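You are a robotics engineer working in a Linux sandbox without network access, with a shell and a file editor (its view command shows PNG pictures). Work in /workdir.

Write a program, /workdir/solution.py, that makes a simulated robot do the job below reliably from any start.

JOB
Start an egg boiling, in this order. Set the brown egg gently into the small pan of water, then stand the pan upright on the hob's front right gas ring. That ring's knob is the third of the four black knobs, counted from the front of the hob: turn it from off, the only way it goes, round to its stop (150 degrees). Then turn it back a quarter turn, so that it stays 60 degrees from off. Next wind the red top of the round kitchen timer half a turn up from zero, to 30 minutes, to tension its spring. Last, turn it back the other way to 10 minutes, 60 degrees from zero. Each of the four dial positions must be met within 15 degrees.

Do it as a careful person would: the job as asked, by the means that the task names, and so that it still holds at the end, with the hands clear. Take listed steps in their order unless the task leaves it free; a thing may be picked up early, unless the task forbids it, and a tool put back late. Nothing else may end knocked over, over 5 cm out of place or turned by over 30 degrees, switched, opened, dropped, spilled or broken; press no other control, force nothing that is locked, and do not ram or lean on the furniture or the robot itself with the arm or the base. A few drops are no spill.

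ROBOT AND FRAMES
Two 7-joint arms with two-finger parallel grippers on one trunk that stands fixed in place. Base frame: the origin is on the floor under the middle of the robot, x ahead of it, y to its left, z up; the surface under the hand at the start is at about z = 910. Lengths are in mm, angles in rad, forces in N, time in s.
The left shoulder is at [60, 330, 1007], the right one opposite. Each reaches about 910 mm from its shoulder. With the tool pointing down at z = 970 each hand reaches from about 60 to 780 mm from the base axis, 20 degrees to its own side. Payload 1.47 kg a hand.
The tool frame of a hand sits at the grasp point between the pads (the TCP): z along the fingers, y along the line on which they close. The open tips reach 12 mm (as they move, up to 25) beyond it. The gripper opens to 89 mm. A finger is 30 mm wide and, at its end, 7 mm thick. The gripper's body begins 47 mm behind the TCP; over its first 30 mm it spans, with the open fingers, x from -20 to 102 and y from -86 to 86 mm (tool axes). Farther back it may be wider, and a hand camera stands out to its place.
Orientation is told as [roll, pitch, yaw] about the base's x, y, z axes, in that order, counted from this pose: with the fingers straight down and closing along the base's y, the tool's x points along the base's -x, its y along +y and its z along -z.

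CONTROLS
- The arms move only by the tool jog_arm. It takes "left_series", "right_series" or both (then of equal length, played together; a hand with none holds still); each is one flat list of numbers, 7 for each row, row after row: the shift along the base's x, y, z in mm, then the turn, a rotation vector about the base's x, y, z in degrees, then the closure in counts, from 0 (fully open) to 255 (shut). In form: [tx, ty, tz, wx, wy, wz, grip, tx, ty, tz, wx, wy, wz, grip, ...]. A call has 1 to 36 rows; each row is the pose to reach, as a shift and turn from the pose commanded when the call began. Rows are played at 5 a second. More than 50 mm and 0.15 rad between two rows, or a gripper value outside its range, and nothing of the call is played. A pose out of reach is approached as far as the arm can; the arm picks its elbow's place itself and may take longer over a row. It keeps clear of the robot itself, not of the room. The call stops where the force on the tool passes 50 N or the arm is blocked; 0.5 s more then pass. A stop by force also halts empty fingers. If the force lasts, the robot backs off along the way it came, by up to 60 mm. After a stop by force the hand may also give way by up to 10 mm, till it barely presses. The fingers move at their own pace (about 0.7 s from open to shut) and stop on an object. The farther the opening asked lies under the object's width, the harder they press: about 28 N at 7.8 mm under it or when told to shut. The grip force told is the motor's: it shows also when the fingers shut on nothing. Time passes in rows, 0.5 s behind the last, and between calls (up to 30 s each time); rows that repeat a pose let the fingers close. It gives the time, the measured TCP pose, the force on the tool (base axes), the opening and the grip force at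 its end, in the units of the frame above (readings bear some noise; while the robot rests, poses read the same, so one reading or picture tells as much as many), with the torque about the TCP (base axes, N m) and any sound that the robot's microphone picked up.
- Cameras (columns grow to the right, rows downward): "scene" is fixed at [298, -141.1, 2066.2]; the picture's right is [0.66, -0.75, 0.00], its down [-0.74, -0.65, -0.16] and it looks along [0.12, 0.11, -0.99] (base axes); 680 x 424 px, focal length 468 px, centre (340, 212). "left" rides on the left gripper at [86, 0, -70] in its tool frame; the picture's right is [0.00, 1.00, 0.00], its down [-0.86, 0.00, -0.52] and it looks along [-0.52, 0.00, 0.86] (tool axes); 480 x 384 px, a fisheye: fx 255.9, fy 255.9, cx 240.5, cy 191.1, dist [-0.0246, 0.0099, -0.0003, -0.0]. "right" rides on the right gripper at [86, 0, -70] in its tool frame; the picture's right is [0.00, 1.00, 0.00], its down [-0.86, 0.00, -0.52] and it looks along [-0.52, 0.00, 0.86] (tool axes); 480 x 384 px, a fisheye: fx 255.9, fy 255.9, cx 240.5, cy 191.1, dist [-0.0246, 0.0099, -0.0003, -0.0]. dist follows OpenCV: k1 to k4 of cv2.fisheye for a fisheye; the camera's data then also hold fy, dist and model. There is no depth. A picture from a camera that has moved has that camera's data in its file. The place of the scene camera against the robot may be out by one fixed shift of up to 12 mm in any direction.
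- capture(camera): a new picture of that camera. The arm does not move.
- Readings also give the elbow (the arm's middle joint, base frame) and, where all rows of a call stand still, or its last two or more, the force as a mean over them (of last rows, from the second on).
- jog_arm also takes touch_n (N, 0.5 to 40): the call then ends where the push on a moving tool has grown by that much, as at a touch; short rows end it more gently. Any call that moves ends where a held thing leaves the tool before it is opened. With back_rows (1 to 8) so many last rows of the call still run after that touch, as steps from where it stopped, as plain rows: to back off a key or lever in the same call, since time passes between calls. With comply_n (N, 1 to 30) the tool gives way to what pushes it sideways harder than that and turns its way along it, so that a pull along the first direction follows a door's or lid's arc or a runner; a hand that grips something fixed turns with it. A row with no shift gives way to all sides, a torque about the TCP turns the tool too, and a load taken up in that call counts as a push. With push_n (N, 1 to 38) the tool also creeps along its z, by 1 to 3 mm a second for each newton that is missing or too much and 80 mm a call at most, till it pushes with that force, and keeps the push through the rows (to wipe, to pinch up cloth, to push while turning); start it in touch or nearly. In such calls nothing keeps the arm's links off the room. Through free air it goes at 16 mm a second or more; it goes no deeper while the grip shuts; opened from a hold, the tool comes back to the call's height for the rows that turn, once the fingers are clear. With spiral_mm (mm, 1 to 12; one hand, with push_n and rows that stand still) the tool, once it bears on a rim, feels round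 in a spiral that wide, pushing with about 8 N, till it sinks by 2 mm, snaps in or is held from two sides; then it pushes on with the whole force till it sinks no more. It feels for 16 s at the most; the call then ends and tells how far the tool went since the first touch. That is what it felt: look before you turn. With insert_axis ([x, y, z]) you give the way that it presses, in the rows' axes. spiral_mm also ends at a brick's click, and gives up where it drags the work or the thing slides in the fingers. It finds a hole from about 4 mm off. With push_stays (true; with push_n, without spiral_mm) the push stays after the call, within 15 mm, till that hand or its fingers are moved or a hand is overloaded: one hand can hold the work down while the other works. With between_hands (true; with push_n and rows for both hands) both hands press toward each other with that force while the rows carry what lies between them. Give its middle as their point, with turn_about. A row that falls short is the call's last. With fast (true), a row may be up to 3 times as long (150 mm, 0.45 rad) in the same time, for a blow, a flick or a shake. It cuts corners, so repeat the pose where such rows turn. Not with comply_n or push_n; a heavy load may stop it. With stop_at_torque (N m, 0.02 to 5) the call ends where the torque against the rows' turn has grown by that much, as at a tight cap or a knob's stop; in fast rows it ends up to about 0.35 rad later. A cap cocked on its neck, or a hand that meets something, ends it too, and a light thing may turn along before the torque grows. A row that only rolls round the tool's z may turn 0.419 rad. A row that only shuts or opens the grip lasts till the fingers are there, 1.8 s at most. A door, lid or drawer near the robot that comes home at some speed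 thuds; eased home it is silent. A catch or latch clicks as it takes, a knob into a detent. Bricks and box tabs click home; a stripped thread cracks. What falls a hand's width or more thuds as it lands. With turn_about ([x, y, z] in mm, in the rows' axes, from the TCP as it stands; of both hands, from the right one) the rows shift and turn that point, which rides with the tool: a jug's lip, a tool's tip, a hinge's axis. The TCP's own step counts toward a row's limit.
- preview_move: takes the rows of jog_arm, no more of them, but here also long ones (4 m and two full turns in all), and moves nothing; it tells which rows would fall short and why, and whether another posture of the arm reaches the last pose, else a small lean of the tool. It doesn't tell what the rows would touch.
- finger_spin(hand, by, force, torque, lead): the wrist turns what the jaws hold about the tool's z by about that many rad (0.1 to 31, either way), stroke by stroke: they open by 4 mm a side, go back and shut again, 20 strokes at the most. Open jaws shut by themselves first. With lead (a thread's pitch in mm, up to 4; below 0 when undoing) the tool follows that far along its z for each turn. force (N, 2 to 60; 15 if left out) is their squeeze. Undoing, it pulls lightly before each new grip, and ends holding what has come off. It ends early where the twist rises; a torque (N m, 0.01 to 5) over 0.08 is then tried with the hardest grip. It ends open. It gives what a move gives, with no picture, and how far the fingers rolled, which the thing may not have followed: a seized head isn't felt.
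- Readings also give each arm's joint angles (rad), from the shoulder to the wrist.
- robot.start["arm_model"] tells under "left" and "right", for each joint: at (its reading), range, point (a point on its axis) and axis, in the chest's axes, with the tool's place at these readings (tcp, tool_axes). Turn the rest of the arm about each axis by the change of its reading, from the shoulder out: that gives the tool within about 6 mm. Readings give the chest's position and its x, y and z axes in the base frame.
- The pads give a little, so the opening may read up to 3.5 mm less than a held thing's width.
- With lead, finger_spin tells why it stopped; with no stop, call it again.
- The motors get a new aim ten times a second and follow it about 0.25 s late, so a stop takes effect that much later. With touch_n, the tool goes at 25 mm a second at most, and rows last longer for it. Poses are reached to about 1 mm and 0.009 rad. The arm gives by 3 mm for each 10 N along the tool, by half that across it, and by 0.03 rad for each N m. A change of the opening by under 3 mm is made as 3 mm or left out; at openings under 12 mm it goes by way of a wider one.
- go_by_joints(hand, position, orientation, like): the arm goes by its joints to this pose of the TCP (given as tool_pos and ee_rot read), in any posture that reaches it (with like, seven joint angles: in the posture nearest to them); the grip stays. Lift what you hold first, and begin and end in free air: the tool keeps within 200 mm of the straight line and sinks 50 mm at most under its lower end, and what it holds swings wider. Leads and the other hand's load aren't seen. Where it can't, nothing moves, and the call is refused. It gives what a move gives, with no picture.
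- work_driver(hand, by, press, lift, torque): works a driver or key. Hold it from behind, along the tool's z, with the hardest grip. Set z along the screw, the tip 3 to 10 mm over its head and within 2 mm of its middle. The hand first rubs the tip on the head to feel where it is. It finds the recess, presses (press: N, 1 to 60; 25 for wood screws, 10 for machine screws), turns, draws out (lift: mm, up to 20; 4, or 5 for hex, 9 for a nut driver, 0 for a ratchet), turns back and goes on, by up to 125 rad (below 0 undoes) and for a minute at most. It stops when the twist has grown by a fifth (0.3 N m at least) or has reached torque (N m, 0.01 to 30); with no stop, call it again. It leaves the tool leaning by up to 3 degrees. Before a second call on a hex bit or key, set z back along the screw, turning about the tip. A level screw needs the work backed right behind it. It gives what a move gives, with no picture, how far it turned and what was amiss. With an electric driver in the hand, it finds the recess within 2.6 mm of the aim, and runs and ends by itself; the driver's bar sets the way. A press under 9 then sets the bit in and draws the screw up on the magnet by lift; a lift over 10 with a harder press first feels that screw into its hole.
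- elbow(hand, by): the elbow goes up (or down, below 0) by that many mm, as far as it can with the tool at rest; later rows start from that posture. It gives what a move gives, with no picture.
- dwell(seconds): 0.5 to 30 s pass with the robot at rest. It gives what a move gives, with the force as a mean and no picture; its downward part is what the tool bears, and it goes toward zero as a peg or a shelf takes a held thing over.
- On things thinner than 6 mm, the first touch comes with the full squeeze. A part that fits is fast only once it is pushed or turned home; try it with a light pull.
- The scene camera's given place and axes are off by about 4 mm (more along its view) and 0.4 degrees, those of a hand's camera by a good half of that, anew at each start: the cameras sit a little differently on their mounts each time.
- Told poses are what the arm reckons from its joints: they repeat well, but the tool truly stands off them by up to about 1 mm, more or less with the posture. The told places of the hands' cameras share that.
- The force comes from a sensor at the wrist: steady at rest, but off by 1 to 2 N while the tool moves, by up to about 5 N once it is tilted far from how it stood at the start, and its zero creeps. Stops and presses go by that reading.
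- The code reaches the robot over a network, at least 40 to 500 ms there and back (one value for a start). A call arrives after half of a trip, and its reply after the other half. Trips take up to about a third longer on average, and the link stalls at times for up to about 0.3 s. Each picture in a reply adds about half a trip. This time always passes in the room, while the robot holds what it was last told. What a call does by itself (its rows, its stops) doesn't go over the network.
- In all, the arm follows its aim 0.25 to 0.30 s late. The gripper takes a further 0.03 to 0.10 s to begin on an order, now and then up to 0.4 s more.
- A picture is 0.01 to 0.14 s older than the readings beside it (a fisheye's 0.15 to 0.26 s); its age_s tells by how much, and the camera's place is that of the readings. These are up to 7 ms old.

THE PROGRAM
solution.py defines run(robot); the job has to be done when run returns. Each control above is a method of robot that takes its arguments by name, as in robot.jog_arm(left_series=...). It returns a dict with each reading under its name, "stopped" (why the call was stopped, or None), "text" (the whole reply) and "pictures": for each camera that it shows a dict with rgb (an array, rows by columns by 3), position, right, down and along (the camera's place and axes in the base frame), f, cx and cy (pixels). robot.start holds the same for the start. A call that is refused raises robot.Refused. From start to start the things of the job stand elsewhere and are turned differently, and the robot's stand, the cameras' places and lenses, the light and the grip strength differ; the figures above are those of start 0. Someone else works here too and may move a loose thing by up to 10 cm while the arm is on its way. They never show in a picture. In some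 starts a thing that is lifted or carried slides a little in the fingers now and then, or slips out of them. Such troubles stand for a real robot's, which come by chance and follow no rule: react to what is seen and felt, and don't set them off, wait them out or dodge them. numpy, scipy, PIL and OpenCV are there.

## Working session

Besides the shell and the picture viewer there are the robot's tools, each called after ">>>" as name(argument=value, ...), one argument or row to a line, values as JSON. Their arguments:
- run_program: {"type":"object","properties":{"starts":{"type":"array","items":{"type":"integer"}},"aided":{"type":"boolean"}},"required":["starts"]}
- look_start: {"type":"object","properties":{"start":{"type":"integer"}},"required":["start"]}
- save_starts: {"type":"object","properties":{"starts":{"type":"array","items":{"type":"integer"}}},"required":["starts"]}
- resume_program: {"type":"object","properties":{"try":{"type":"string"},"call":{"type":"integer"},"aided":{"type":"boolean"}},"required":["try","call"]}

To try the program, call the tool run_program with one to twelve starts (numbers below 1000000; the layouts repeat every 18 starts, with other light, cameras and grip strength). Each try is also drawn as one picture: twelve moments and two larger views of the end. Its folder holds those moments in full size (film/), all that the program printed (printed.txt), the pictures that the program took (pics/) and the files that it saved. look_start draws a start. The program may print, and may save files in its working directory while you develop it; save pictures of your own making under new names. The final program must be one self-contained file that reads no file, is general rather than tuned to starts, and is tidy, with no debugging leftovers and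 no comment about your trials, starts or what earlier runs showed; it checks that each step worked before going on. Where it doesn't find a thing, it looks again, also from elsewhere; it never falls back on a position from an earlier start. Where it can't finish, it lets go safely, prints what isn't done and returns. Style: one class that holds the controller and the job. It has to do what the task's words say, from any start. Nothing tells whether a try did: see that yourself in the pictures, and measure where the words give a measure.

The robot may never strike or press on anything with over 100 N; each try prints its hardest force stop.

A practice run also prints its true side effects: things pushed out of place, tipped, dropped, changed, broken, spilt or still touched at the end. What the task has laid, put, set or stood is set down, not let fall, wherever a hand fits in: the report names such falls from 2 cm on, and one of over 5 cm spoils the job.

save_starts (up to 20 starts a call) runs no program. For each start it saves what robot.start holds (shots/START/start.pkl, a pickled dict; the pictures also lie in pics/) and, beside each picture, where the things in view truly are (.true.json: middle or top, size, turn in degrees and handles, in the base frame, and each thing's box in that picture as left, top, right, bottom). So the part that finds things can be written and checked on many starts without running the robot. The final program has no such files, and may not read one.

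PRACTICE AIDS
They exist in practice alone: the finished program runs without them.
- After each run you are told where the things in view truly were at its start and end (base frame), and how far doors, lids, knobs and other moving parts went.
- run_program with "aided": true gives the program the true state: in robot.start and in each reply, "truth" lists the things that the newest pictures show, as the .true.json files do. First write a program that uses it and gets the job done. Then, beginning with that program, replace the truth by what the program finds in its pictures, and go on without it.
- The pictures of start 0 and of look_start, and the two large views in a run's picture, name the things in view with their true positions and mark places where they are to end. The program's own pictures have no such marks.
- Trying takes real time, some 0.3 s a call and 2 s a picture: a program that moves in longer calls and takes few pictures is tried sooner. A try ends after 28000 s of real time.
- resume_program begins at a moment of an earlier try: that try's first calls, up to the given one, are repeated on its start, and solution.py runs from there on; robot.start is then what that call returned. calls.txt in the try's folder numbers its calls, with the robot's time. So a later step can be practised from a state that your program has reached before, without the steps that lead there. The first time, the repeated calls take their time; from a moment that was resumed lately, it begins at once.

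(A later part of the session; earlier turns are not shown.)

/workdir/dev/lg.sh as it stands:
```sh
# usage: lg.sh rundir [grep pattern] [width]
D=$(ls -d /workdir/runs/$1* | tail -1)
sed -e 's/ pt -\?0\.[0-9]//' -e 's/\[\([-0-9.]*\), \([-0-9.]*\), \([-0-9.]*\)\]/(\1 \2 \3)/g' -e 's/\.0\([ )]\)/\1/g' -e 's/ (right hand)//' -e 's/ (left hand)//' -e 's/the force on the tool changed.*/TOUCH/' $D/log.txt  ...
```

```bash
cd /workdir; ls runs; sh dev/lg.sh 015 'SEE|LOOK' 170 | sed -e 's/LOOK \([0-9]*\) \([a-z_]*\)[^ ]* /L\1 \2 /' | awk '{ if ($1 ~ /^L[0-9]/) printf "\n%s", $0; else printf " |%s", $0}' | sed -e 's/ SEE//g' -e 's/ dbg None//g' -e 's/egg None //; s/pan None None None //; s/knob None //; s/tim None None None//' | cut -c1-400; echo; sh dev/lg.sh 015 'turn_timer' 200 | grep -v LOOK | grep -v '<travel' | cut -c1-150 | head -24
```

```text
002_start0
003_start0
004_start0
005_start0
006_start0
007_start0
008_start8
009_start8
010_start8
011_start8
012_start1
013_start3
013_start6
014_start3
015_start14

 L1 survey_hob egg (421 -131 929) pan (581 -253 915) 7 0 knob 0 tim (649 -82 958) -109 0.0 | find_knobs [[456.0, 112.0], [526.0, 112.0], [596.0, 112.0], [666.0, 112.0]] dbg 0.56 | find_burner [526.5, 279.0] dbg 0.48
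 L2 survey_counter egg (421 -131 929) pan (581 -253 915) 7 0 knob 0 tim (649 -82 958) -109 0.0 | find_bystanders [[417.8, -319.3, 14.0, 950.0], [792.0, -35.0, 50.0, 1210.0]] | find_timer [644.8, -82.5] | find_pan [[578.9, -252.5], 6.0] dbg 0.7 | find_egg [[417.1, -131.9], 94.7] dbg [[21.5, 28.1], 0.03, 0.22]
 L3 look_into_pan egg (421 -131 929) pan (581 -253 915) 7 0 knob 0 tim (649 -82 958) -109 0.0 | find_pan [[581.0, -253.5], 8.0] dbg 0.82 | find_| egg_grasp (-85 63 68.5)
 L4 pick_egg egg (421 -131 929) pan (581 -253 915) 7 0 knob 0 tim (649 -82 958) -109 0.0 | find_egg [[419.8, -129.7], 87.8] dbg [[21.5, 29.1], 0.03, 0.2] | find_timer None | egg_grasp (-90 63 64.4) | egg_grasp (-90 63 64.4)
 L5 pick_egg egg (421 -131 929) pan (581 -253 915) 7 0 knob 0 tim (649 -82 958) -109 0.0 | find_egg [[420.4, -128.8], 87.5] dbg [[21.2, 28.5], 0.02, 0.18]
 L6 set_egg_in_pan egg (582 -254 1037) pan (581 -253 915) 7 0 knob 0 tim (649 -82 958) -109 0.0 | find_pan [[578.7, -252.1], 7.0] dbg 0.59
 L7 look_into_pan egg (587 -250 934) pan (581 -253 915) 7 0 knob 0 tim (649 -82 958) -109 0.0 | find_pan [[580.8, -254.1], 7.0] dbg 0.83 | find_egg [[587.5, -251.5], 131.4] dbg [[21.5, 28.0], 0.03, 0.26]
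 L8 over_handle egg (587 -250 934) pan (581 -253 915) 7 0 knob 0 tim (649 -82 958) -109 0.0 | find_pan [[579.6, -252.6], 7.0] dbg 0.87
 L9 look_into_pan egg (583 -253 934) pan (578 -257 915) -89 0 knob 0 tim (649 -82 958) -109 0.0 | find_pan [[578.6, -256.7], -90.0] dbg 0.78 | find_egg [[581.7, -253.4], -135.2] dbg [[21.7, 27.5], 0.03, 0.28]
 L10 over_handle egg (583 -253 934) pan (578 -257 915) -89 0 knob 0 tim (649 -82 958) -109 0.0 | find_pan [[578.6, -254.3], -89.0] dbg 0.84
 L11 pick_pan egg (583 -253 934) pan (578 -257 915) -89 0 knob 0 tim (649 -82 958) -109 0.0 | find_pan [[573.7, -258.1], -87.0] dbg 0.66
 L12 pan_in_hand egg (582 -253 951) pan (578 -257 930) -89 1 knob 0 tim (649 -82 958) -109 0.0 | find_held_pan [578.4, -257.4, 999.0, -89.9] dbg 0.74
 L13 pan_in_hand egg (531 275 1025) pan (525 277 1006) -145 1 knob 0 tim (649 -82 958) -109 0.0 | find_held_pan [520.6, 280.1, 1067.7, -142.8] dbg 0.62
 L14 pan_onto_ring egg (539 274 977) pan (532 276 958) -146 0 knob 0 tim (649 -82 958) -109 0.0 | find_pan [[533.9, 276.8], -146.0] dbg 0.75 | find_egg [[536.7, 275.7], 156.5] dbg [[20.9, 26.7], 0.03, 0.21]
 L15 grip_knob egg (539 274 977) pan (532 276 958) -146 0 knob 0 tim (649 -82 958) -109 0.0 | find_knob [599.5, 110.5] dbg 0.63
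 L16 grip_knob egg (539 274 977) pan (532 276 958) -146 0 knob 0 tim (649 -82 958) -109 0.0 | find_knob [600.5, 114.5] dbg 0.62
 L17 read_knob egg (539 274 977) pan (532 276 958) -146 0 knob 0 tim (649 -82 958) -109 0.0 | knob_angle -0.04
 L18 read_knob egg (539 274 977) pan (532 276 958) -146 0 knob 149.2 tim (649 -82 958) -109 0.0 | knob_angle 148.3
 L19 read_knob egg (539 274 977) pan (532 276 958) -146 0 knob 60.5 tim (649 -82 958) -109 0.0 | knob_angle 59.2
 L20 set_gas egg (539 274 977) pan (532 276 958) -146 0 knob 60.5 tim (649 -82 958) -109 0.0 | knob_angle 59.5
 L21 survey_counter egg (539 274 977) pan (532 276 958) -146 0 knob 60.5 tim (649 -82 958) -109 0.0 | find_bystanders [[417.0, -319.6, 14.0, 950.0], [792.0, -35.0, 50.0, 1210.0]] | find_timer [644.9, -82.1]
 L22 view_scale egg (539 274 977) pan (532 276 958) -146 0 knob 60.5 tim (649 -82 958) -109 0.0 | find_timer [646.7, -81.2] | find_index 160.4 dbg 0.78 | find_numerals -20.3 dbg [5.3, 0.78] | read_scale [160.4, 0.75] dbg [5.3, 0.78]
 L23 sight_timer egg (539 274 977) pan (532 276 958) -146 0 knob 60.5 tim (649 -82 958) -109 0.0 | find_timer [649.2, -81.5]
 L24 sight_timer egg (539 274 977) pan (532 276 958) -146 0 knob 60.5 tim (649 -82 958) -109 0.0 | find_timer [647.8, -81.9] | turn_timer 94.9
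 L25 view_scale egg (539 274 977) pan (532 276 958) -146 0 knob 60.5 tim (648 -84 958) -109 92.8 | find_timer [645.9, -82.6] | find_index 160.1 dbg 0.9 | find_numerals 6.5 dbg [11.8, 0.88] | read_scale [160.1, -26.4] dbg [11.8, 0.88]
 L26 sight_timer egg (539 274 977) pan (532 276 958) -146 0 knob 60.5 tim (648 -84 958) -109 92.7 | find_timer [646.2, -82.6] | turn_timer 85.8
 L27 view_scale egg (539 274 977) pan (532 276 958) -146 0 knob 60.5 tim (647 -84 958) -109 177.8 | find_timer [645.4, -83.0] | find_index 160 dbg 0.79 | find_numerals None dbg [0.36, 0.48] | read_scale [160.0, None] dbg [0.36, 0.48]
 L28 sight_timer egg (539 274 977) pan (532 276 958) -146 0 knob 60.5 tim (647 -84 958) -109 177.5 | find_timer [646.8, -82.4] | turn_timer -94.8
 L29 view_scale egg (539 274 977) pan (532 276 958) -146 0 knob 60.5 tim (645 -84 958) -110 83.0 | find_timer [642.9, -83.7] | find_index 160.2 dbg 0.78 | find_numerals 16.9 dbg [10.6, 0.87] | read_scale [160.2, 23.3] dbg [10.6, 0.87]
 L30 sight_timer egg (539 274 977) pan (532 276 958) -146 0 knob 60.5 tim (645 -84 958) -110 82.9 | find_timer [644.1, -84.2] | turn_timer -21.1
 L31 view_scale egg (539 274 977) pan (532 276 958) -146 0 knob 60.5 tim (644 -85 958) -109 61.0 | find_timer [642.8, -84.4] | find_index 160.5 dbg 0.86 | find_numerals -20.5 dbg [9.6, 0.87] | read_scale [160.5, 0.99] dbg [9.6, 0.87]

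 161 r go<turn_timer<f n2 p (648.7 -82.5 1004.6) y -25 F (-0.1 0 -0.1) M (0 -0.01 0) w 80.1/80 gf 0 {'fast': False} 
 162.8 r feel_down<turn_timer<f n6 p (648.1 -82.5 976.2) y -25 F (0.1 0 0) M (0.01 0.03 0) w 80.1/80 gf 0 {'touch_n': 4} 
 164.2 r hold<fingers<turn_timer n3 p (648 -82.6 976.5) y -25 F (-0.3 0.6 0.1) M (-0.03 -0.01 -0.01) w 61.5/0 gf 28 
 165.7 r hold<turn_timer<f n4 p (647.8 -82.6 976.2) y -25.1 F (-2.3 -2.5 22.6) M (-0.25 0.08 -0.03) w 61.5/0 gf 28 {'push_n': 23.46} 
 166.7 r turn_timer<f<set_timer n2 p (647.7 -82.6 976.1) y -25.2 F (0.7 -0.6 22.2) M (-0.18 0.03 -0.08) w 61.5/0 gf 28 {'push_n': 23.46} 
 168.9 r twist<turn_timer<f n8 p (648.7 -82.4 975.1) y -119.4 F (3.1 -0.1 23) M (-0.07 0.01 0.07) w 61.5/0 gf 28 {'push_n': 23.46} 
 170.1 r hold<turn_timer<f n3 p (648.5 -82.9 975.3) y -119.9 F (1.3 1.2 3.3) M (0.03 -0.22 0.04) w 61.5/0 gf 27 {'push_n': 2} 
 171.9 r hold<fingers<turn_timer n3 p (648.4 -82.9 975.3) y -119.9 F (0 -0.1 0) M (0.03 0.02 -0.01) w 79.6/80 gf 0 
 173.1 r go<rise<turn_timer n3 p (647.5 -83.3 1010.8) y -119.9 F (0.1 0 -0.1) M (0 0.04 -0.01) w 79.6/80 gf 0 {'fast': False} 
 SEE turn_timer 94.9 dbg None
 178.2 r go<turn_timer<f n2 p (647.3 -82.6 1003.9) y -33.9 F (0.2 -0.1 0.2) M (0.02 0.05 0.01) w 79.6/80 gf 0 {'fast': False} 
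 180.1 r feel_down<turn_timer<f n6 p (647.4 -82.9 977.1) y -34 F (0.1 0.2 -0.2) M (-0.02 0.03 0) w 79.6/80 gf 0 {'touch_n': 4} 
 181.5 r hold<fingers<turn_timer n3 p (647.6 -83.3 977) y -34 F (0.1 0.1 0.4) M (-0.07 0.08 0.01) w 61.5/0 gf 28 
 182.9 r hold<turn_timer<f n4 p (647.5 -83.3 976.8) y -34 F (-1.3 -3.6 23.1) M (-0.27 0.17 0.06) w 61.5/0 gf 28 {'push_n': 23.46} 
 183.9 r turn_timer<f<set_timer n2 p (647.5 -83.4 976.6) y -34 F (1.7 -0.9 22.1) M (-0.18 0.11 0.06) w 61.5/0 gf 27 {'push_n': 23.46} 
 186.1 r twist<turn_timer<f n8 p (647.4 -83.3 976) y -119.8 pt 1.2 F (-1.1 -2.7 24.7) M (-0.11 0.03 0.11) w 61.5/0 gf 28 {'push_n': 23.46} 
 187.3 r hold<turn_timer<f n3 p (647.4 -83.2 976) y -119.8 F (1.9 1.2 3.4) M (-0.05 -0.23 0.06) w 61.5/0 gf 28 {'push_n': 2} 
 189.1 r hold<fingers<turn_timer n3 p (647.4 -83.2 976) y -119.7 F (0 0.1 0.1) M (-0.01 0.02 0.01) w 79.6/80 gf 0 
 190.3 r go<rise<turn_timer n3 p (646.4 -84.6 1011.4) y -119.7 F (0 0.2 -0.1) M (-0.03 0.02 0) w 79.6/80 gf 0 {'fast': False} 
 SEE turn_timer 85.8 dbg None
 196.9 r go<turn_timer<f n2 p (645.9 -84.2 1004.6) y -120.1 F (0 0.3 0) M (-0.04 0.03 0.01) w 79.6/80 gf 0 {'fast': False} 
 198.8 r feel_down<turn_timer<f n6 p (645.4 -83.7 976.5) y -120.1 F (-0.1 -0.1 0) M (0.01 0 0.01) w 79.6/80 gf 0 {'touch_n': 4} 
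 200.2 r hold<fingers<turn_timer n3 p (646.1 -83.4 976.8) y -120.1 F (-0.5 0 -0.1) M (0 0.05 0.02) w 61.5/0 gf 28 
 201.6 r hold<turn_timer<f n4 p (646 -83.5 976.7) y -120.1 F (-4.6 -5 22.7) M (-0.02 0.25 0.05) w 61.5/0 gf 28 {'push_n': 24.055} 
```

```bash
cd /workdir; ls; ls dev dev/src; wc -l dev/src/*; cat dev/build.sh; cat dev/src/a_head.py dev/src/b_motion.py
```

```text
dev
pics
runs
shots
solution.py
start0
dev:
aided.py
base.py
build.sh
data.py
e1.py
e10.py
e2.py
e3.py
e4.py
e5.py
e6.py
e7.py
e8.py
e9.py
ev.py
ev1.py
geo.py
last.sh
lg.sh
log.py
m.png
mont.py
r0.png
r1.png
sc0.png
sc1.png
sc2.png
shadow.py
src
summ.py
x1.py

dev/src:
a_head.py
b_motion.py
c_sense.py
d_job.py
z_tail.py
   75 dev/src/a_head.py
  163 dev/src/b_motion.py
  326 dev/src/c_sense.py
  552 dev/src/d_job.py
    3 dev/src/z_tail.py
 1119 total
cd /workdir; cat dev/src/a_head.py dev/src/b_motion.py dev/src/c_sense.py dev/src/d_job.py dev/log.py dev/shadow.py $1 > solution.py; python3 -c "import solution"
"""Start an egg boiling: egg into the pan, pan onto the gas ring, gas knob, kitchen timer.

Lengths are in mm in the base frame and angles in degrees. Things are found in the hands'
pictures, looked at again just before they are touched, and every step is checked afterwards.
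"""
from itertools import product

import cv2
import numpy as np
from scipy import ndimage
from scipy.spatial.transform import Rotation

COUNTER = 910.0
EGG_Z, EGG_LONG, EGG_SHORT = COUNTER + 20.5, 28.5, 21.5     # middle and half axes
EGG_GRIP_Z = COUNTER + 31                                   # keeps the finger tips off the counter
RIM_Z, RIM_R, PAN_HEIGHT = COUNTER + 71, 67.5, 71.0
HANDLE_GRIP_R, HANDLE_LEAN = 104.0, 30.0
SUPPORT_Z = COUNTER + 43                                    # top of the hob's pan supports
KNOB_Z, KNOB_R, KNOB_PITCH = COUNTER + 31, 16.0, 70.0
KNOB_SHAPE = ((14, COUNTER + 30), (16.5, COUNTER + 8))      # radius and height of top and foot
BURNER_SHAPE = ((24, COUNTER + 30), (34.5, COUNTER + 8))
RING_FROM_KNOBS = np.array([-35.0, 168.0])                  # from the middle of the row of knobs
KNOB_STOP, KNOB_SET = 150.0, 60.0
TIMER_TOP, TIMER_R, TIMER_GRIP_Z = COUNTER + 62, 31.0, COUNTER + 67
TIMER_WOUND, TIMER_SET, TIMER_RUN_DOWN = 180.0, 60.0, 0.1   # the last in degrees a second
ROLL_FOOT_R = 85.0
CUPBOARD_Z, CUPBOARD_FROM_RING = COUNTER + 505, 55.0        # its lower front edge
TRAVEL_Z = COUNTER + 160                                    # over all small things, under the cupboard
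OPEN = 88.9
CAMERA_FROM_TOOL = (-86, 0, 70)                             # with the fingers down, at yaw 0

SHOULDER = {"left": np.array([60.0, 330.0]), "right": np.array([60.0, -330.0])}
YAWS = {"left": range(25, 281, 5), "right": range(-280, -24, 5)}   # what the wrists manage everywhere
PARKED = {"left": ((300, 520, 1170), 60), "right": ((300, -330, 1170), -45)}
COUNTER_VIEWS = [((340, -150, 1220), 0, 0), ((440, -240, 1150), -165, 30), ((330, -300, 1200), -25, 0),
                 ((440, -60, 1150), -145, 30), ((290, -30, 1230), -5, 0)]
HOB_VIEWS = [((340, 190, 1200), 0), ((330, 290, 1200), 10), ((390, 110, 1150), 0)]


def heading(angle):
    return np.array([np.cos(np.radians(angle)), np.sin(np.radians(angle))])


def bearing(vector):
    return float(np.degrees(np.arctan2(vector[1], vector[0])))


def wrap(angle, period=360.0):
    return (angle + period / 2) % period - period / 2


def apart(a, b):
    return float(np.linalg.norm(np.subtract(a[:2], b[:2])))


def attitude(yaw, pitch=0.0, roll=0.0):
    return Rotation.from_euler("xyz", [roll, pitch, yaw], degrees=True)


class EggBoiler:
    """The controller and the job."""

    def __init__(self, robot):
        self.robot = robot
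        self.state = robot.start
        self.opening = {"left": OPEN, "right": OPEN}
        self.egg = self.egg_axis = None
        self.pan = self.handle = None
        self.pan_base = COUNTER
        self.timer = self.knob = self.ring = None
        self.bystanders = []
        self.held = None
        self.sight_error = None
        self.index = None

    # ------------------------------------------------------------------ moving

    def pose(self, hand):
        """Position, yaw and pitch of a tool; the yaw counts on through the wrist's range."""
        _, pitch, yaw = np.degrees(self.state[hand + "_ee_rot"])
        lowest = -340 if hand == "right" else -20
        return np.array(self.state[hand + "_tool_pos"], float), (yaw - lowest) % 360 + lowest, pitch

    def width(self, hand):
        return self.state[hand + "_gripper_width"]

    def load(self, hand):
        """The downward force that the tool bears."""
        return -self.state[hand + "_wrist_force"][2]

    def series(self, hand, rows):
        closure = float(np.clip(255 * (1 - self.opening[hand] / OPEN), 0, 255))
        return {hand + "_series": [float(v) for row in rows for v in (*row, closure)]}

    def play(self, hand, rows, **options):
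        """Plays rows of shift and turn; tells whether they ran to their end."""
        self.state = self.robot.jog_arm(**self.series(hand, rows), **options)
        return not self.state["stopped"]

    def rows_to(self, hand, place, yaw, pitch, shares):
        start, yaw0, pitch0 = self.pose(hand)
        roll0 = np.degrees(self.state[hand + "_ee_rot"][0])
        back = attitude(yaw0, pitch0, roll0).inv()
        rows = []
        for s in shares:
            turn = attitude(yaw0 + s * (yaw - yaw0), pitch0 + s * (pitch - pitch0), (1 - s) * roll0) * back
            rows.append([*(s * (np.array(place) - start)), *turn.as_rotvec(degrees=True)])
        return rows

    def reaches(self, hand, place, yaw, pitch=0.0):
        rows = self.rows_to(hand, place, yaw, pitch, np.linspace(0, 1, 5)[1:])
        return "fall short" not in self.robot.preview_move(**self.series(hand, rows))["text"]

    def go(self, hand, place, yaw=None, pitch=None, pace=1.0):
        """Moves through free air with a soft start and end; tells whether the tool arrived."""
        _, yaw0, pitch0 = self.pose(hand)
        yaw, pitch = yaw0 if yaw is None else yaw, pitch0 if pitch is None else pitch
        while True:
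            start, yaw0, pitch0 = self.pose(hand)
            turn = np.hypot(yaw - yaw0, pitch - pitch0)
            count = max(np.linalg.norm(place - start) / 30, turn / (5.2 if self.held else 10)) / pace
            share = 1 / np.ceil(max(count / 34, turn / 175, 1))
            t = np.linspace(0, 1, int(np.ceil(count * share)) + 2)[1:]
            rows = self.rows_to(hand, place, yaw, pitch, share * t * t * (3 - 2 * t))
            if not self.play(hand, rows, fast=bool(1.5 * turn * share / len(t) > 8.2)):
                return False
            if np.linalg.norm(self.pose(hand)[0] - (start + share * (place - start))) > 8:
                return False
            if share == 1:
                return abs(self.pose(hand)[1] - yaw) < 4

    def must_go(self, hand, place, yaw=None, pitch=None, pace=1.0):
        if not self.go(hand, place, yaw, pitch, pace):
            raise RuntimeError(f"the {hand} hand can't get to {np.round(place)}")

    def rise(self, hand, z, pace=1.0):
        place = self.pose(hand)[0]
        return place[2] > z - 3 or self.go(hand, (*place[:2], z), pace=pace)

    def travel(self, hand, place, yaw, pitch=0.0):
        """Takes an empty hand to a pose: straight, over the top of things, or round by the front."""
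        def room_at(pose):
            return self.room(pose[:3], pose[3], max(self.opening[hand], self.width(hand)), posts, pose[4])

        def room_along(route):
            return min(room_at(pose) for a, b in zip(route, route[1:]) for pose in np.linspace(a, b, 14))

        posts = self.posts()
        ends = np.array([np.hstack(self.pose(hand)), [*place, yaw, pitch]])
        over = ends.copy()
        over[:, 2] = TRAVEL_Z + 10
        front = over.copy()
        front[:, 0] = np.clip(front[:, 0] - 130, 330, 480)
        routes = [ends, [ends[0], *over, ends[1]], [ends[0], over[0], *front, over[1], ends[1]]]
        enough = min(25, room_at(ends[0]) - 2, room_at(ends[1]) - 2)
        route = max(routes, key=lambda r: min(room_along(r), enough))
        for last, pose in zip(route, route[1:]):
            if np.abs(pose - last).max() > 1.5:
                self.must_go(hand, pose[:3], *pose[3:])

    def feel_down(self, hand, z, touch=3.0, step=4.0):
        """Lowers the tool to z or to a touch; tells whether it touched."""
        while True:
            drop = self.pose(hand)[0][2] - z
            part = min(drop, 36 * step)
            count = max(1, int(np.ceil(part / step)))
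            if not self.play(hand, [[0, 0, -part * k / count, 0, 0, 0] for k in range(1, count + 1)],
                             touch_n=touch):
                return True
            if part == drop:
                return False

    def set_down(self, hand, z, touch):
        """Lowers what the hand holds, to z at most, till two touches in a row tell that it rests."""
        for _ in range(8):
            before = self.pose(hand)[0][2]
            if not self.feel_down(hand, z, touch, step=2.5) or before - self.pose(hand)[0][2] < 2.5:
                break

    def fingers(self, hand, opening):
        self.opening[hand] = float(np.clip(opening, 0, OPEN))
        self.hold(hand, 3)

    def hold(self, hand, count, **options):
        return self.play(hand, [[0] * 6] * count, **options)

    def twist(self, hand, angle, step, **options):
        """Turns the tool about the upright, clockwise from above for a positive angle."""
        count = int(np.clip(np.ceil(abs(angle) / step), 1, 36))
        return self.play(hand, [[0, 0, 0, 0, 0, -angle * k / count] for k in range(1, count + 1)], **options)

    def park(self, hand):
        self.travel(hand, *PARKED[hand])

    # ------------------------------------------------------------------ room for the hand

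    def handle_posts(self, handle=None):
        """The pan's handle as a row of posts: x, y, radius and top."""
        way = heading(self.handle if handle is None else handle)
        return [(*(self.pan + r * way), 13, self.pan_base + 83 + (r - 160) / 4) for r in range(88, 210, 15)]

    def posts(self, *left_out):
        """What stands about, as upright posts, but for the things named."""
        things = {"egg": self.egg is not None and [(*self.egg, EGG_LONG, EGG_Z + EGG_SHORT)],
                  "timer": self.timer is not None and [(*self.timer, TIMER_R, TIMER_TOP)],
                  "pan": self.pan is not None and [(*self.pan, RIM_R + 4, self.pan_base + PAN_HEIGHT)],
                  "handle": self.pan is not None and self.handle_posts()}
        return [p for name, found in things.items() if found and name not in left_out for p in found] \
            + self.bystanders

    @staticmethod
    def hand_outline(opening):
        """Points on the outside of the fingers, the palm and the camera, in the tool's frame."""
        half = opening / 2
        tip = np.sqrt(55 ** 2 - (half - 9) ** 2) - 30
        side = [(half, tip), (half + 8, tip), (half + 13, tip - 35), (half + 27, tip - 46), (half + 42, tip - 58)]
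        points = [(x, s * y, z) for y, z in side for x in (-15, 0, 15) for s in (-1, 1)]
        points += [(x, y, -47) for x in (-20, 20) for y in np.linspace(-half - 42, half + 42, 9)]
        points += [(x, y, -47) for x in (45, 65, 85, 105) for y in (-30, 0, 30)]
        points += [(*(r * heading(a)), z) for a in range(0, 360, 30) for r, z in ((45, -77), (50, -180), (60, -300))]
        return np.array(points)

    def room(self, place, yaw, opening, posts, pitch=0.0):
        """The least gap between the hand at this pose and the posts or the wall cupboard."""
        points = place + attitude(yaw, pitch).apply(self.hand_outline(opening) * [-1, 1, -1])
        posts = np.reshape(posts, (-1, 4))
        beside = np.linalg.norm(points[:, None, :2] - posts[:, :2], axis=2) - posts[:, 2]
        cupboard = np.inf if self.ring is None else self.ring[0] + CUPBOARD_FROM_RING
        return float(min(np.maximum(beside, points[:, None, 2] - posts[:, 3]).min(initial=np.inf),
                         np.maximum(cupboard - points[:, 0], CUPBOARD_Z - points[:, 2]).min()))

    @staticmethod
    def highest_on_way(start, end, radius, posts):
        """The top of the highest post that something of this radius would meet on a straight way."""
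        way = np.linspace(start[:2], end[:2], 40)
        return max([COUNTER] + [top for x, y, r, top in posts
                                if np.linalg.norm(way - (x, y), axis=1).min() < r + radius])
```

```bash
cd /workdir; cat dev/src/c_sense.py
```

```text
    # ------------------------------------------------------------------ pictures

    @staticmethod
    def project(picture, points):
        """The pixels at which a hand's fisheye camera shows these points."""
        seen = np.asarray(points, float) - picture["position"]
        x, y, z = (seen @ np.asarray(picture[axis]) for axis in ("right", "down", "along"))
        off_axis = np.hypot(x, y) + 1e-9
        t = np.arctan2(off_axis, z)
        scale = t * np.polyval([*picture["dist"][::-1], 1], t * t) / off_axis
        return np.stack([picture["cx"] + picture["f"] * x * scale, picture["cy"] + picture["fy"] * y * scale], -1)

    @staticmethod
    def rays(picture, pixels):
        """The unit directions in which these pixels look."""
        x, y = ((pixels - (picture["cx"], picture["cy"])) / (picture["f"], picture["fy"])).T
        t = bent = np.hypot(x, y) + 1e-9
        for _ in range(6):
            t = bent / np.polyval([*picture["dist"][::-1], 1], t * t)
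        axes = np.array([picture["right"], picture["down"], picture["along"]])
        return np.stack([x * np.sin(t) / bent, y * np.sin(t) / bent, np.cos(t)], -1) @ axes

    @staticmethod
    def at_height(picture, rays, z):
        return picture["position"] + rays * (z - picture["position"][2]) / np.minimum(rays[..., 2:], -1e-3)

    def sample(self, picture, image, points):
        """The image's values at a 2-D array of points; NaN outside it."""
        pixels = self.project(picture, points).astype(np.float32)
        return cv2.remap(image, pixels[..., 0], pixels[..., 1], cv2.INTER_LINEAR, borderValue=[np.nan] * 4)

    def top_view(self, picture, image, middle, half, z, cell):
        """The image as seen from straight above at height z, and the place of each of its cells."""
        steps = np.arange(-half, half + cell / 2, cell)
        grid = np.stack(np.meshgrid(middle[0] + steps, middle[1] + steps, [z], indexing="ij"), -1)[:, :, 0]
        return self.sample(picture, image, grid), grid[..., :2]

    @staticmethod
    def lightness(picture):
        """Log of the brightness; NaN on the palm and in the lens's black corners."""
        light = np.log(cv2.GaussianBlur(picture["rgb"].astype(np.float32).mean(axis=2), (0, 0), 0.6) + 15)
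        rows, columns = np.indices(light.shape)
        light[(rows > picture["cy"] + 0.56 * picture["fy"])
              | (np.hypot(columns - picture["cx"], rows - picture["cy"]) > 1.02 * picture["f"])] = np.nan
        return light

    @staticmethod
    def redness(picture, blur=0.8):
        rgb = cv2.GaussianBlur(picture["rgb"].astype(np.float32), (0, 0), blur) + 35
        return np.log(rgb[..., 0] / rgb[..., 1])

    @staticmethod
    def disc_scores(view, radius, side=None):
        """For each cell, how well it is the middle of a light disc (up to 1) or a dark one (down to -1).

        With a side, only the part of the edge that faces that way counts.
        """
        slopes = [np.nan_to_num(cv2.Sobel(view, cv2.CV_32F, dx, dy) / 8) for dx, dy in ((0, 1), (1, 0))]
        steep = np.hypot(*slopes) + 0.1
        span = np.arange(-int(radius) - 3, int(radius) + 4)
        offsets = np.meshgrid(span, span, indexing="ij")
        distance = np.hypot(*offsets) + 1e-9
        ring = np.exp(-0.5 * (distance - radius) ** 2)
        if side is not None:
            ring *= offsets[0] * side[0] + offsets[1] * side[1] > -0.25 * distance * np.hypot(*side)
        return sum(cv2.filter2D(slope / steep, -1, (-ring * offset / distance / ring.sum()).astype(np.float32),
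                                borderType=cv2.BORDER_CONSTANT) for slope, offset in zip(slopes, offsets))

    @staticmethod
    def peaks(scores, grid, count, spacing):
        """The places and values of the best scores that lie apart."""
        scores, found = scores.copy(), []
        for _ in range(count):
            best = np.unravel_index(np.argmax(scores), scores.shape)
            found.append((grid[best], float(scores[best])))
            scores[np.linalg.norm(grid - grid[best], axis=2) < spacing] = -np.inf
        return found

    def blobs(self, picture, image, level, z):
        """The patches of an image that lie over a level, as ellipses seen at height z.

        Each has its place, its half axes square to the line of sight, the level direction of its
        long axis, how far its outline strays from the ellipse, and the image's step across it.
        """
        mask = cv2.morphologyEx((image > level).astype(np.uint8), cv2.MORPH_OPEN, np.ones((3, 3), np.uint8))
        steps = cv2.morphologyEx(image, cv2.MORPH_GRADIENT, np.ones((5, 5), np.uint8))
        for outline in cv2.findContours(mask, cv2.RETR_EXTERNAL, cv2.CHAIN_APPROX_NONE)[0]:
            if not 20 <= len(outline) <= 700:
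                continue
            rays = self.rays(picture, outline[:, 0].astype(float))
            sight = rays.mean(axis=0) / np.linalg.norm(rays.mean(axis=0))
            if sight[2] > -0.3 or (rays @ sight).min() < 0.7:
                continue
            depth = (z - picture["position"][2]) / sight[2]
            across = np.cross(sight, (1, 0, 0))
            plane = np.array([across, np.cross(sight, across)]) / np.linalg.norm(across)
            flat = rays @ plane.T / (rays @ sight)[:, None] * depth
            m = cv2.moments(flat.astype(np.float32))
            if m["m00"] < 100:
                continue
            middle = np.array([m["m10"], m["m01"]]) / m["m00"]
            spread, turn = np.linalg.eigh(np.array([[m["mu20"], m["mu11"]], [m["mu11"], m["mu02"]]]) / m["m00"])
            axes = 2 * np.sqrt(np.maximum(spread, 1e-6))
            stray = np.std(np.linalg.norm((flat - middle) @ turn / axes, axis=1))
            long_way = turn[:, 1] @ plane
            yield {"place": self.at_height(picture, depth * sight + middle @ plane, z)[:2],
                   "axes": axes + 0.5 * depth / picture["f"], "stray": stray, "rays": rays,
                   "colour": picture["rgb"][tuple(outline[:, 0].mean(axis=0).astype(int)[::-1])].astype(float),
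                   "step": np.percentile(steps[outline[:, 0, 1], outline[:, 0, 0]], 35),
                   "direction": bearing(long_way - sight * long_way[2] / sight[2])}

    # ------------------------------------------------------------------ finding things

    @staticmethod
    def in_reach(place, near=None, within=140):
        if near is not None:
            return apart(place, near) < within
        return 220 < place[0] < 800 and -560 < place[1] < 200

    def brown_blobs(self, picture, z):
        red = self.redness(picture)
        red[cv2.dilate(red, np.ones((5, 5), np.uint8)) > 0.68] = 0.1
        for level in np.arange(0.12, 0.46, 0.02):
            yield from (blob for blob in self.blobs(picture, red, level, z) if blob["step"] > 0.05)

    def find_egg(self, picture, near=None, within=140, z=EGG_Z):
        """The egg's place and the direction of its long axis, or None."""
        fits = []
        for blob in self.brown_blobs(picture, z):
            short, long = blob["axes"]
            misfit = abs(short - EGG_SHORT) / 3 + max(long - EGG_LONG, 0, EGG_SHORT - long) / 3 + blob["stray"] / 0.06
            if misfit < 3.2 and self.in_reach(blob["place"], near, within):
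                fits.append((misfit - 10 * blob["step"], blob))
        if not fits:
            return None
        blob = min(fits, key=lambda fit: fit[0])[1]
        self.dbg = (blob["axes"].round(1), round(blob["stray"], 3), round(blob["step"], 2))
        return blob["place"], blob["direction"]

    def find_timer(self, picture, near=None):
        """The middle of the timer's red top, or None."""
        red = self.redness(picture)
        best = (0.45, None)
        for level in (0.45, 0.58):
            for blob in self.blobs(picture, red, level, TIMER_TOP - 8):
                if not (24 < blob["axes"][1] < 40 and self.in_reach(blob["place"], near)):
                    continue
                edge = self.at_height(picture, blob["rays"], TIMER_TOP - 9)[:, :2]
                middle = blob["place"]
                for slack in (8, 6, 4, 3, 3, 2, 2, 2):
                    distance = np.linalg.norm(edge - middle, axis=1)
                    outward, gap = (edge - middle) / distance[:, None], distance - TIMER_R
                    weight = 1 / (1 + (gap / slack) ** 2)
                    middle = middle + np.linalg.lstsq(outward * weight[:, None], gap * weight, rcond=None)[0]
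                if np.mean(abs(gap) < 4) > best[0]:
                    best = (np.mean(abs(gap) < 4), middle)
        return best[1]

    def find_bystanders(self, picture):
        """Posts for what must not be knocked: the kitchen roll and small things such as a cork."""
        posts = []
        for blob in self.brown_blobs(picture, COUNTER + 20):
            _, green, blue = blob["colour"] + 8
            if 8 < blob["axes"][0] < 15 and blob["axes"][1] < 26 and blob["stray"] < 0.12 and green > 1.4 * blue \
                    and self.in_reach(blob["place"]) and all(apart(blob["place"], p) > 25 for p in posts):
                posts.append((*blob["place"], 14, COUNTER + 40))
        view, grid = self.top_view(picture, self.lightness(picture), (760, -100), 220, COUNTER + 12, 3)
        toward = picture["position"][:2] - (760, -100)
        for place, score in self.peaks(self.disc_scores(view, ROLL_FOOT_R / 3, toward), grid, 3, 60):
            offsets = grid - place
            foot = view[(abs(np.linalg.norm(offsets, axis=2) - 65) < 8) & (offsets @ toward > 0)]
            self.dbg2.append((place.round().tolist(), round(score, 2), np.nanpercentile(foot, (25, 75)).round(2).tolist()))
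            if score > 0.3 and np.mean(abs(foot - np.nanmax(foot)) < 0.2) > 0.7:
                return posts + [(*place, 50, COUNTER + 300)]
        return posts

    @staticmethod
    def pan_outline():
        """Short runs of the pan's edges, from the rim's middle with the handle along x.

        Gives their points, their outward normals and their weights: the rim with its pouring
        lip, then the steel neck and the sides of the handle.
        """
        runs = []
        for first in range(15, 345, 15):
            angles = first + np.arange(0.0, 18, 3)
            lip = 9.5 * np.clip(1 - abs(angles - 270) / 34, 0, None) ** 1.5
            runs.append([(*((RIM_R + bulge) * heading(a)), 0) for a, bulge in zip(angles, lip)])
        for side in (-1, 1):
            stretches = [np.linspace(72, 86, 6)] + [np.linspace(r, r + 20, 6) for r in (90, 110, 130, 150)]
            runs += [[(r, side * np.interp(r, (87, 89, 140), (8.5, 11, 13.5)), 5 + (max(r, 87) - 160) / 4)
                      for r in stretch[::-side]] for stretch in stretches]
        runs.append([(88, y, -6) for y in np.linspace(-6, 6, 6)])
        runs = np.array(runs)
        normals = np.cross(np.diff(runs, axis=1), (0, 0, 1))
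        weights = np.array([1.0] * 22 + [2, 0.7, 0.7, 0.7, 0.7] * 2 + [2])
        return (runs[:, 1:] + runs[:, :-1]) / 2, normals / np.linalg.norm(normals, axis=2)[..., None], weights

    def pan_scores(self, picture, light, poses, pace):
        """How well the pan's edges show at each pose (x, y, z of the rim's middle, handle's direction)."""
        points, normals, weights = self.pan_outline()
        turns = Rotation.from_euler("z", poses[:, 3], degrees=True).as_matrix()
        pace = max(pace, 1.2 * np.linalg.norm(poses[0, :3] - picture["position"]) / picture["f"])
        patches = points[:, :, None] + normals[:, :, None] * pace * np.arange(-1.5, 2)[:, None]
        seen = self.sample(picture, light, patches.reshape(-1, 3) @ turns.transpose(0, 2, 1) + poses[:, None, :3])
        seen = seen.reshape(len(poses), *patches.shape[:3])
        across = (np.diff(seen, axis=3) ** 2).mean(axis=2) @ (0.25, 0.5, 0.25)
        along = (np.diff(seen, axis=2) ** 2).mean(axis=(2, 3)) * 1.5 * (pace / 3.5) ** 2
        edge = (across - along) / (across + along + 0.006)
        lighter = np.tanh((seen[..., :2] - seen[..., 2:]).mean(axis=(2, 3)) / 0.3)
        runs = np.where(weights < 1, edge, 0.7 * edge + 0.3 * np.maximum(lighter, 0))
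        return np.nan_to_num(runs) @ weights / np.maximum(np.isfinite(runs) @ weights, 0.7 * weights.sum())

    def fit_pan(self, picture, light, pose, *searches):
        """Improves a pose of the pan by these grid searches and two finer ones; gives its score too."""
        three, five = np.linspace(-1, 1, 3), np.linspace(-1, 1, 5)
        score = 0.0
        for pace, *search in (*searches, (1.8, 2 * five, 2 * five, 3 * three, 2 * three),
                              (1.2, three, three, 1.5 * three, 2 * five)):
            poses = pose + np.stack(np.meshgrid(*search), -1).reshape(-1, 4)
            scores = self.pan_scores(picture, light, poses, pace)
            pose, score = poses[np.argmax(scores)], scores.max()
        return score, pose

    def find_held_pan(self, picture, expected):
        """The pose of the pan in the hand, which may have slid or sagged from the one expected; or None."""
        shifts = np.arange(-24, 25, 4)
        score, pose = self.fit_pan(picture, self.lightness(picture), np.array(expected),
                                   (3, shifts, shifts, np.arange(-30, 7, 6), 0),
                                   (2.5, shifts[5:8] / 2, shifts[5:8] / 2, (-3, 0, 3), np.arange(-8, 9, 2)))
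        self.dbg = score
        return pose if score > 0.4 else None

    def find_pan(self, picture, rim_z, near=None):
        """The pan's middle and the direction of its handle, or None."""
        def possible(pose):
            behind = self.at_height(picture, pose[:3] - picture["position"], COUNTER + 12)
            return self.in_reach(pose, near) and all(apart(behind, p) > 45 for p in self.bystanders if p[2] > 40)

        light = self.lightness(picture)
        middle, half = ((520, -170), 380) if near is None else (near, 210)
        view, grid = self.top_view(picture, light, middle, half, rim_z, 2)
        shifts, all_round = np.linspace(-4, 4, 5), np.arange(-180, 180, 2)
        searches = [(2.5, 0, 0, 0, all_round), (2.5, shifts, shifts, 1.5 * shifts, 0), (2, 0, 0, 0, all_round)]
        score, pose = max((self.fit_pan(picture, light, np.array([*place, rim_z, 0]), *searches)
                           for place, _ in self.peaks(self.disc_scores(view, RIM_R / 2), grid, 6, 15)),
                          key=lambda fit: fit[0] * possible(fit[1]))
        self.dbg = score
        if score < 0.4 or not possible(pose):
            return None
        return self.at_height(picture, pose[:3] - picture["position"], rim_z)[:2], wrap(pose[3])

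    def egg_is_in_pan(self, picture):
        return self.find_egg(picture, self.pan, 45, self.pan_base + 5 + EGG_SHORT) is not None

    def stub_scores(self, picture, shape, middle, half, cell):
        """How well a dark round stub on the hob stands at each place: its top's far edge and its foot's near one."""
        light, away, scores = self.lightness(picture), middle - picture["position"][:2], 0
        for (radius, z), side in zip(shape, (away, -away)):
            view, grid = self.top_view(picture, light, middle, half, z, cell)
            scores = scores - self.disc_scores(view, radius / cell, side) / 2
        return scores, grid

    def find_knobs(self, picture):
        """The row of four knobs, from the front of the hob to its back, or None."""
        scores, grid = self.stub_scores(picture, KNOB_SHAPE, np.array([540, 120]), 260, 2)
        row = np.array([np.roll(scores, -round(k * KNOB_PITCH / 2), axis=0) for k in range(4)])
        first, score = self.peaks((row.min(axis=0) + row.mean(axis=0)) / 2, grid, 1, 0)[0]
        self.dbg = score
        return first + np.outer(np.arange(4), (KNOB_PITCH, 0)) if score > 0.25 else None

    def find_stub(self, picture, shape, near, cell):
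        """The middle of a knob or a burner close to a place, or None."""
        scores, grid = self.stub_scores(picture, shape, near, shape[1][0] + 25, cell)
        place, score = self.peaks(scores * (np.linalg.norm(grid - near, axis=2) < 16), grid, 1, 0)[0]
        self.dbg = score
        return place if score > 0.15 else None

    def find_burner(self, picture, near):
        return self.find_stub(picture, BURNER_SHAPE, near, 1.5)

    def find_knob(self, picture, near):
        return self.find_stub(picture, KNOB_SHAPE, near, 1.0)

    def knob_angle(self, picture, knob):
        """How far the knob's orange line is turned clockwise from straight back, or None."""
        rgb = picture["rgb"].astype(np.float32)
        view, grid = self.top_view(picture, np.log((rgb[..., 0] + 25) / (rgb[..., 1] + 25)) * (rgb[..., 0] - rgb[..., 2]),
                                   knob, 17, KNOB_Z, 0.3)
        view = cv2.GaussianBlur(np.nan_to_num(view), (0, 0), 1.5) * (np.linalg.norm(grid - knob, axis=2) < 17)
        top = view[np.linalg.norm(grid - knob, axis=2) < 11].max()
        _, labels = cv2.connectedComponents((view > 0.35 * top).astype(np.uint8))
        line = grid[labels == labels[view == top][0]] - knob
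        if top < 6 or len(line) < 40:
            return None
        spread, axes = np.linalg.eigh(np.cov(line.T))
        if spread[1] < 3 * spread[0]:
            return None
        return wrap(-bearing(axes[:, 1] * np.sign(axes[:, 1] @ line.mean(axis=0))) - 90) + 90

    def unrolled(self, picture, image, timer, heights):
        """The image along the side of the timer that faces the camera, averaged over these heights."""
        angles = bearing(picture["position"][:2] - timer) + np.arange(-58, 58.1, 0.5)
        ring = timer + TIMER_R * heading(angles).T
        points = np.array([np.column_stack([ring, np.full(len(ring), z)]) for z in heights])
        return angles, np.nan_to_num(self.sample(picture, image, points).mean(axis=0))

    def find_index(self, picture, timer):
        """The direction of the red mark on the timer's black foot, or None."""
        angles, red = self.unrolled(picture, self.redness(picture, 0.5), timer, COUNTER + np.arange(25, 32))
        ridge = np.minimum(red[16:-16] - red[:-32], red[16:-16] - red[32:])
        best = np.argmax(ridge)
        self.dbg = ridge[best]
        if ridge[best] < 0.15:
            return None
        return np.average(angles[16:-16], weights=np.maximum(ridge - ridge[best] / 2, 0) * (abs(np.arange(len(ridge)) - best) < 12))

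    def find_numerals(self, picture, timer):
        """The direction of one of the scale's numerals, which stand 60 degrees apart; or None."""
        angles, light = self.unrolled(picture, self.lightness(picture), timer, COUNTER + np.arange(45, 48.6, 0.5))
        ink = ndimage.grey_closing(light, 45) - light
        ink *= np.cos(np.radians(angles - angles.mean())) ** 2 * (abs(angles - angles.mean()) < 48)
        wave = np.sum(ink * np.exp(6j * np.radians(angles)))
        self.dbg = (abs(wave), abs(wave) / (ink.sum() + 1e-9))
        return np.degrees(np.angle(wave)) / 6 if abs(wave) > max(1.0, 0.45 * ink.sum()) else None
```

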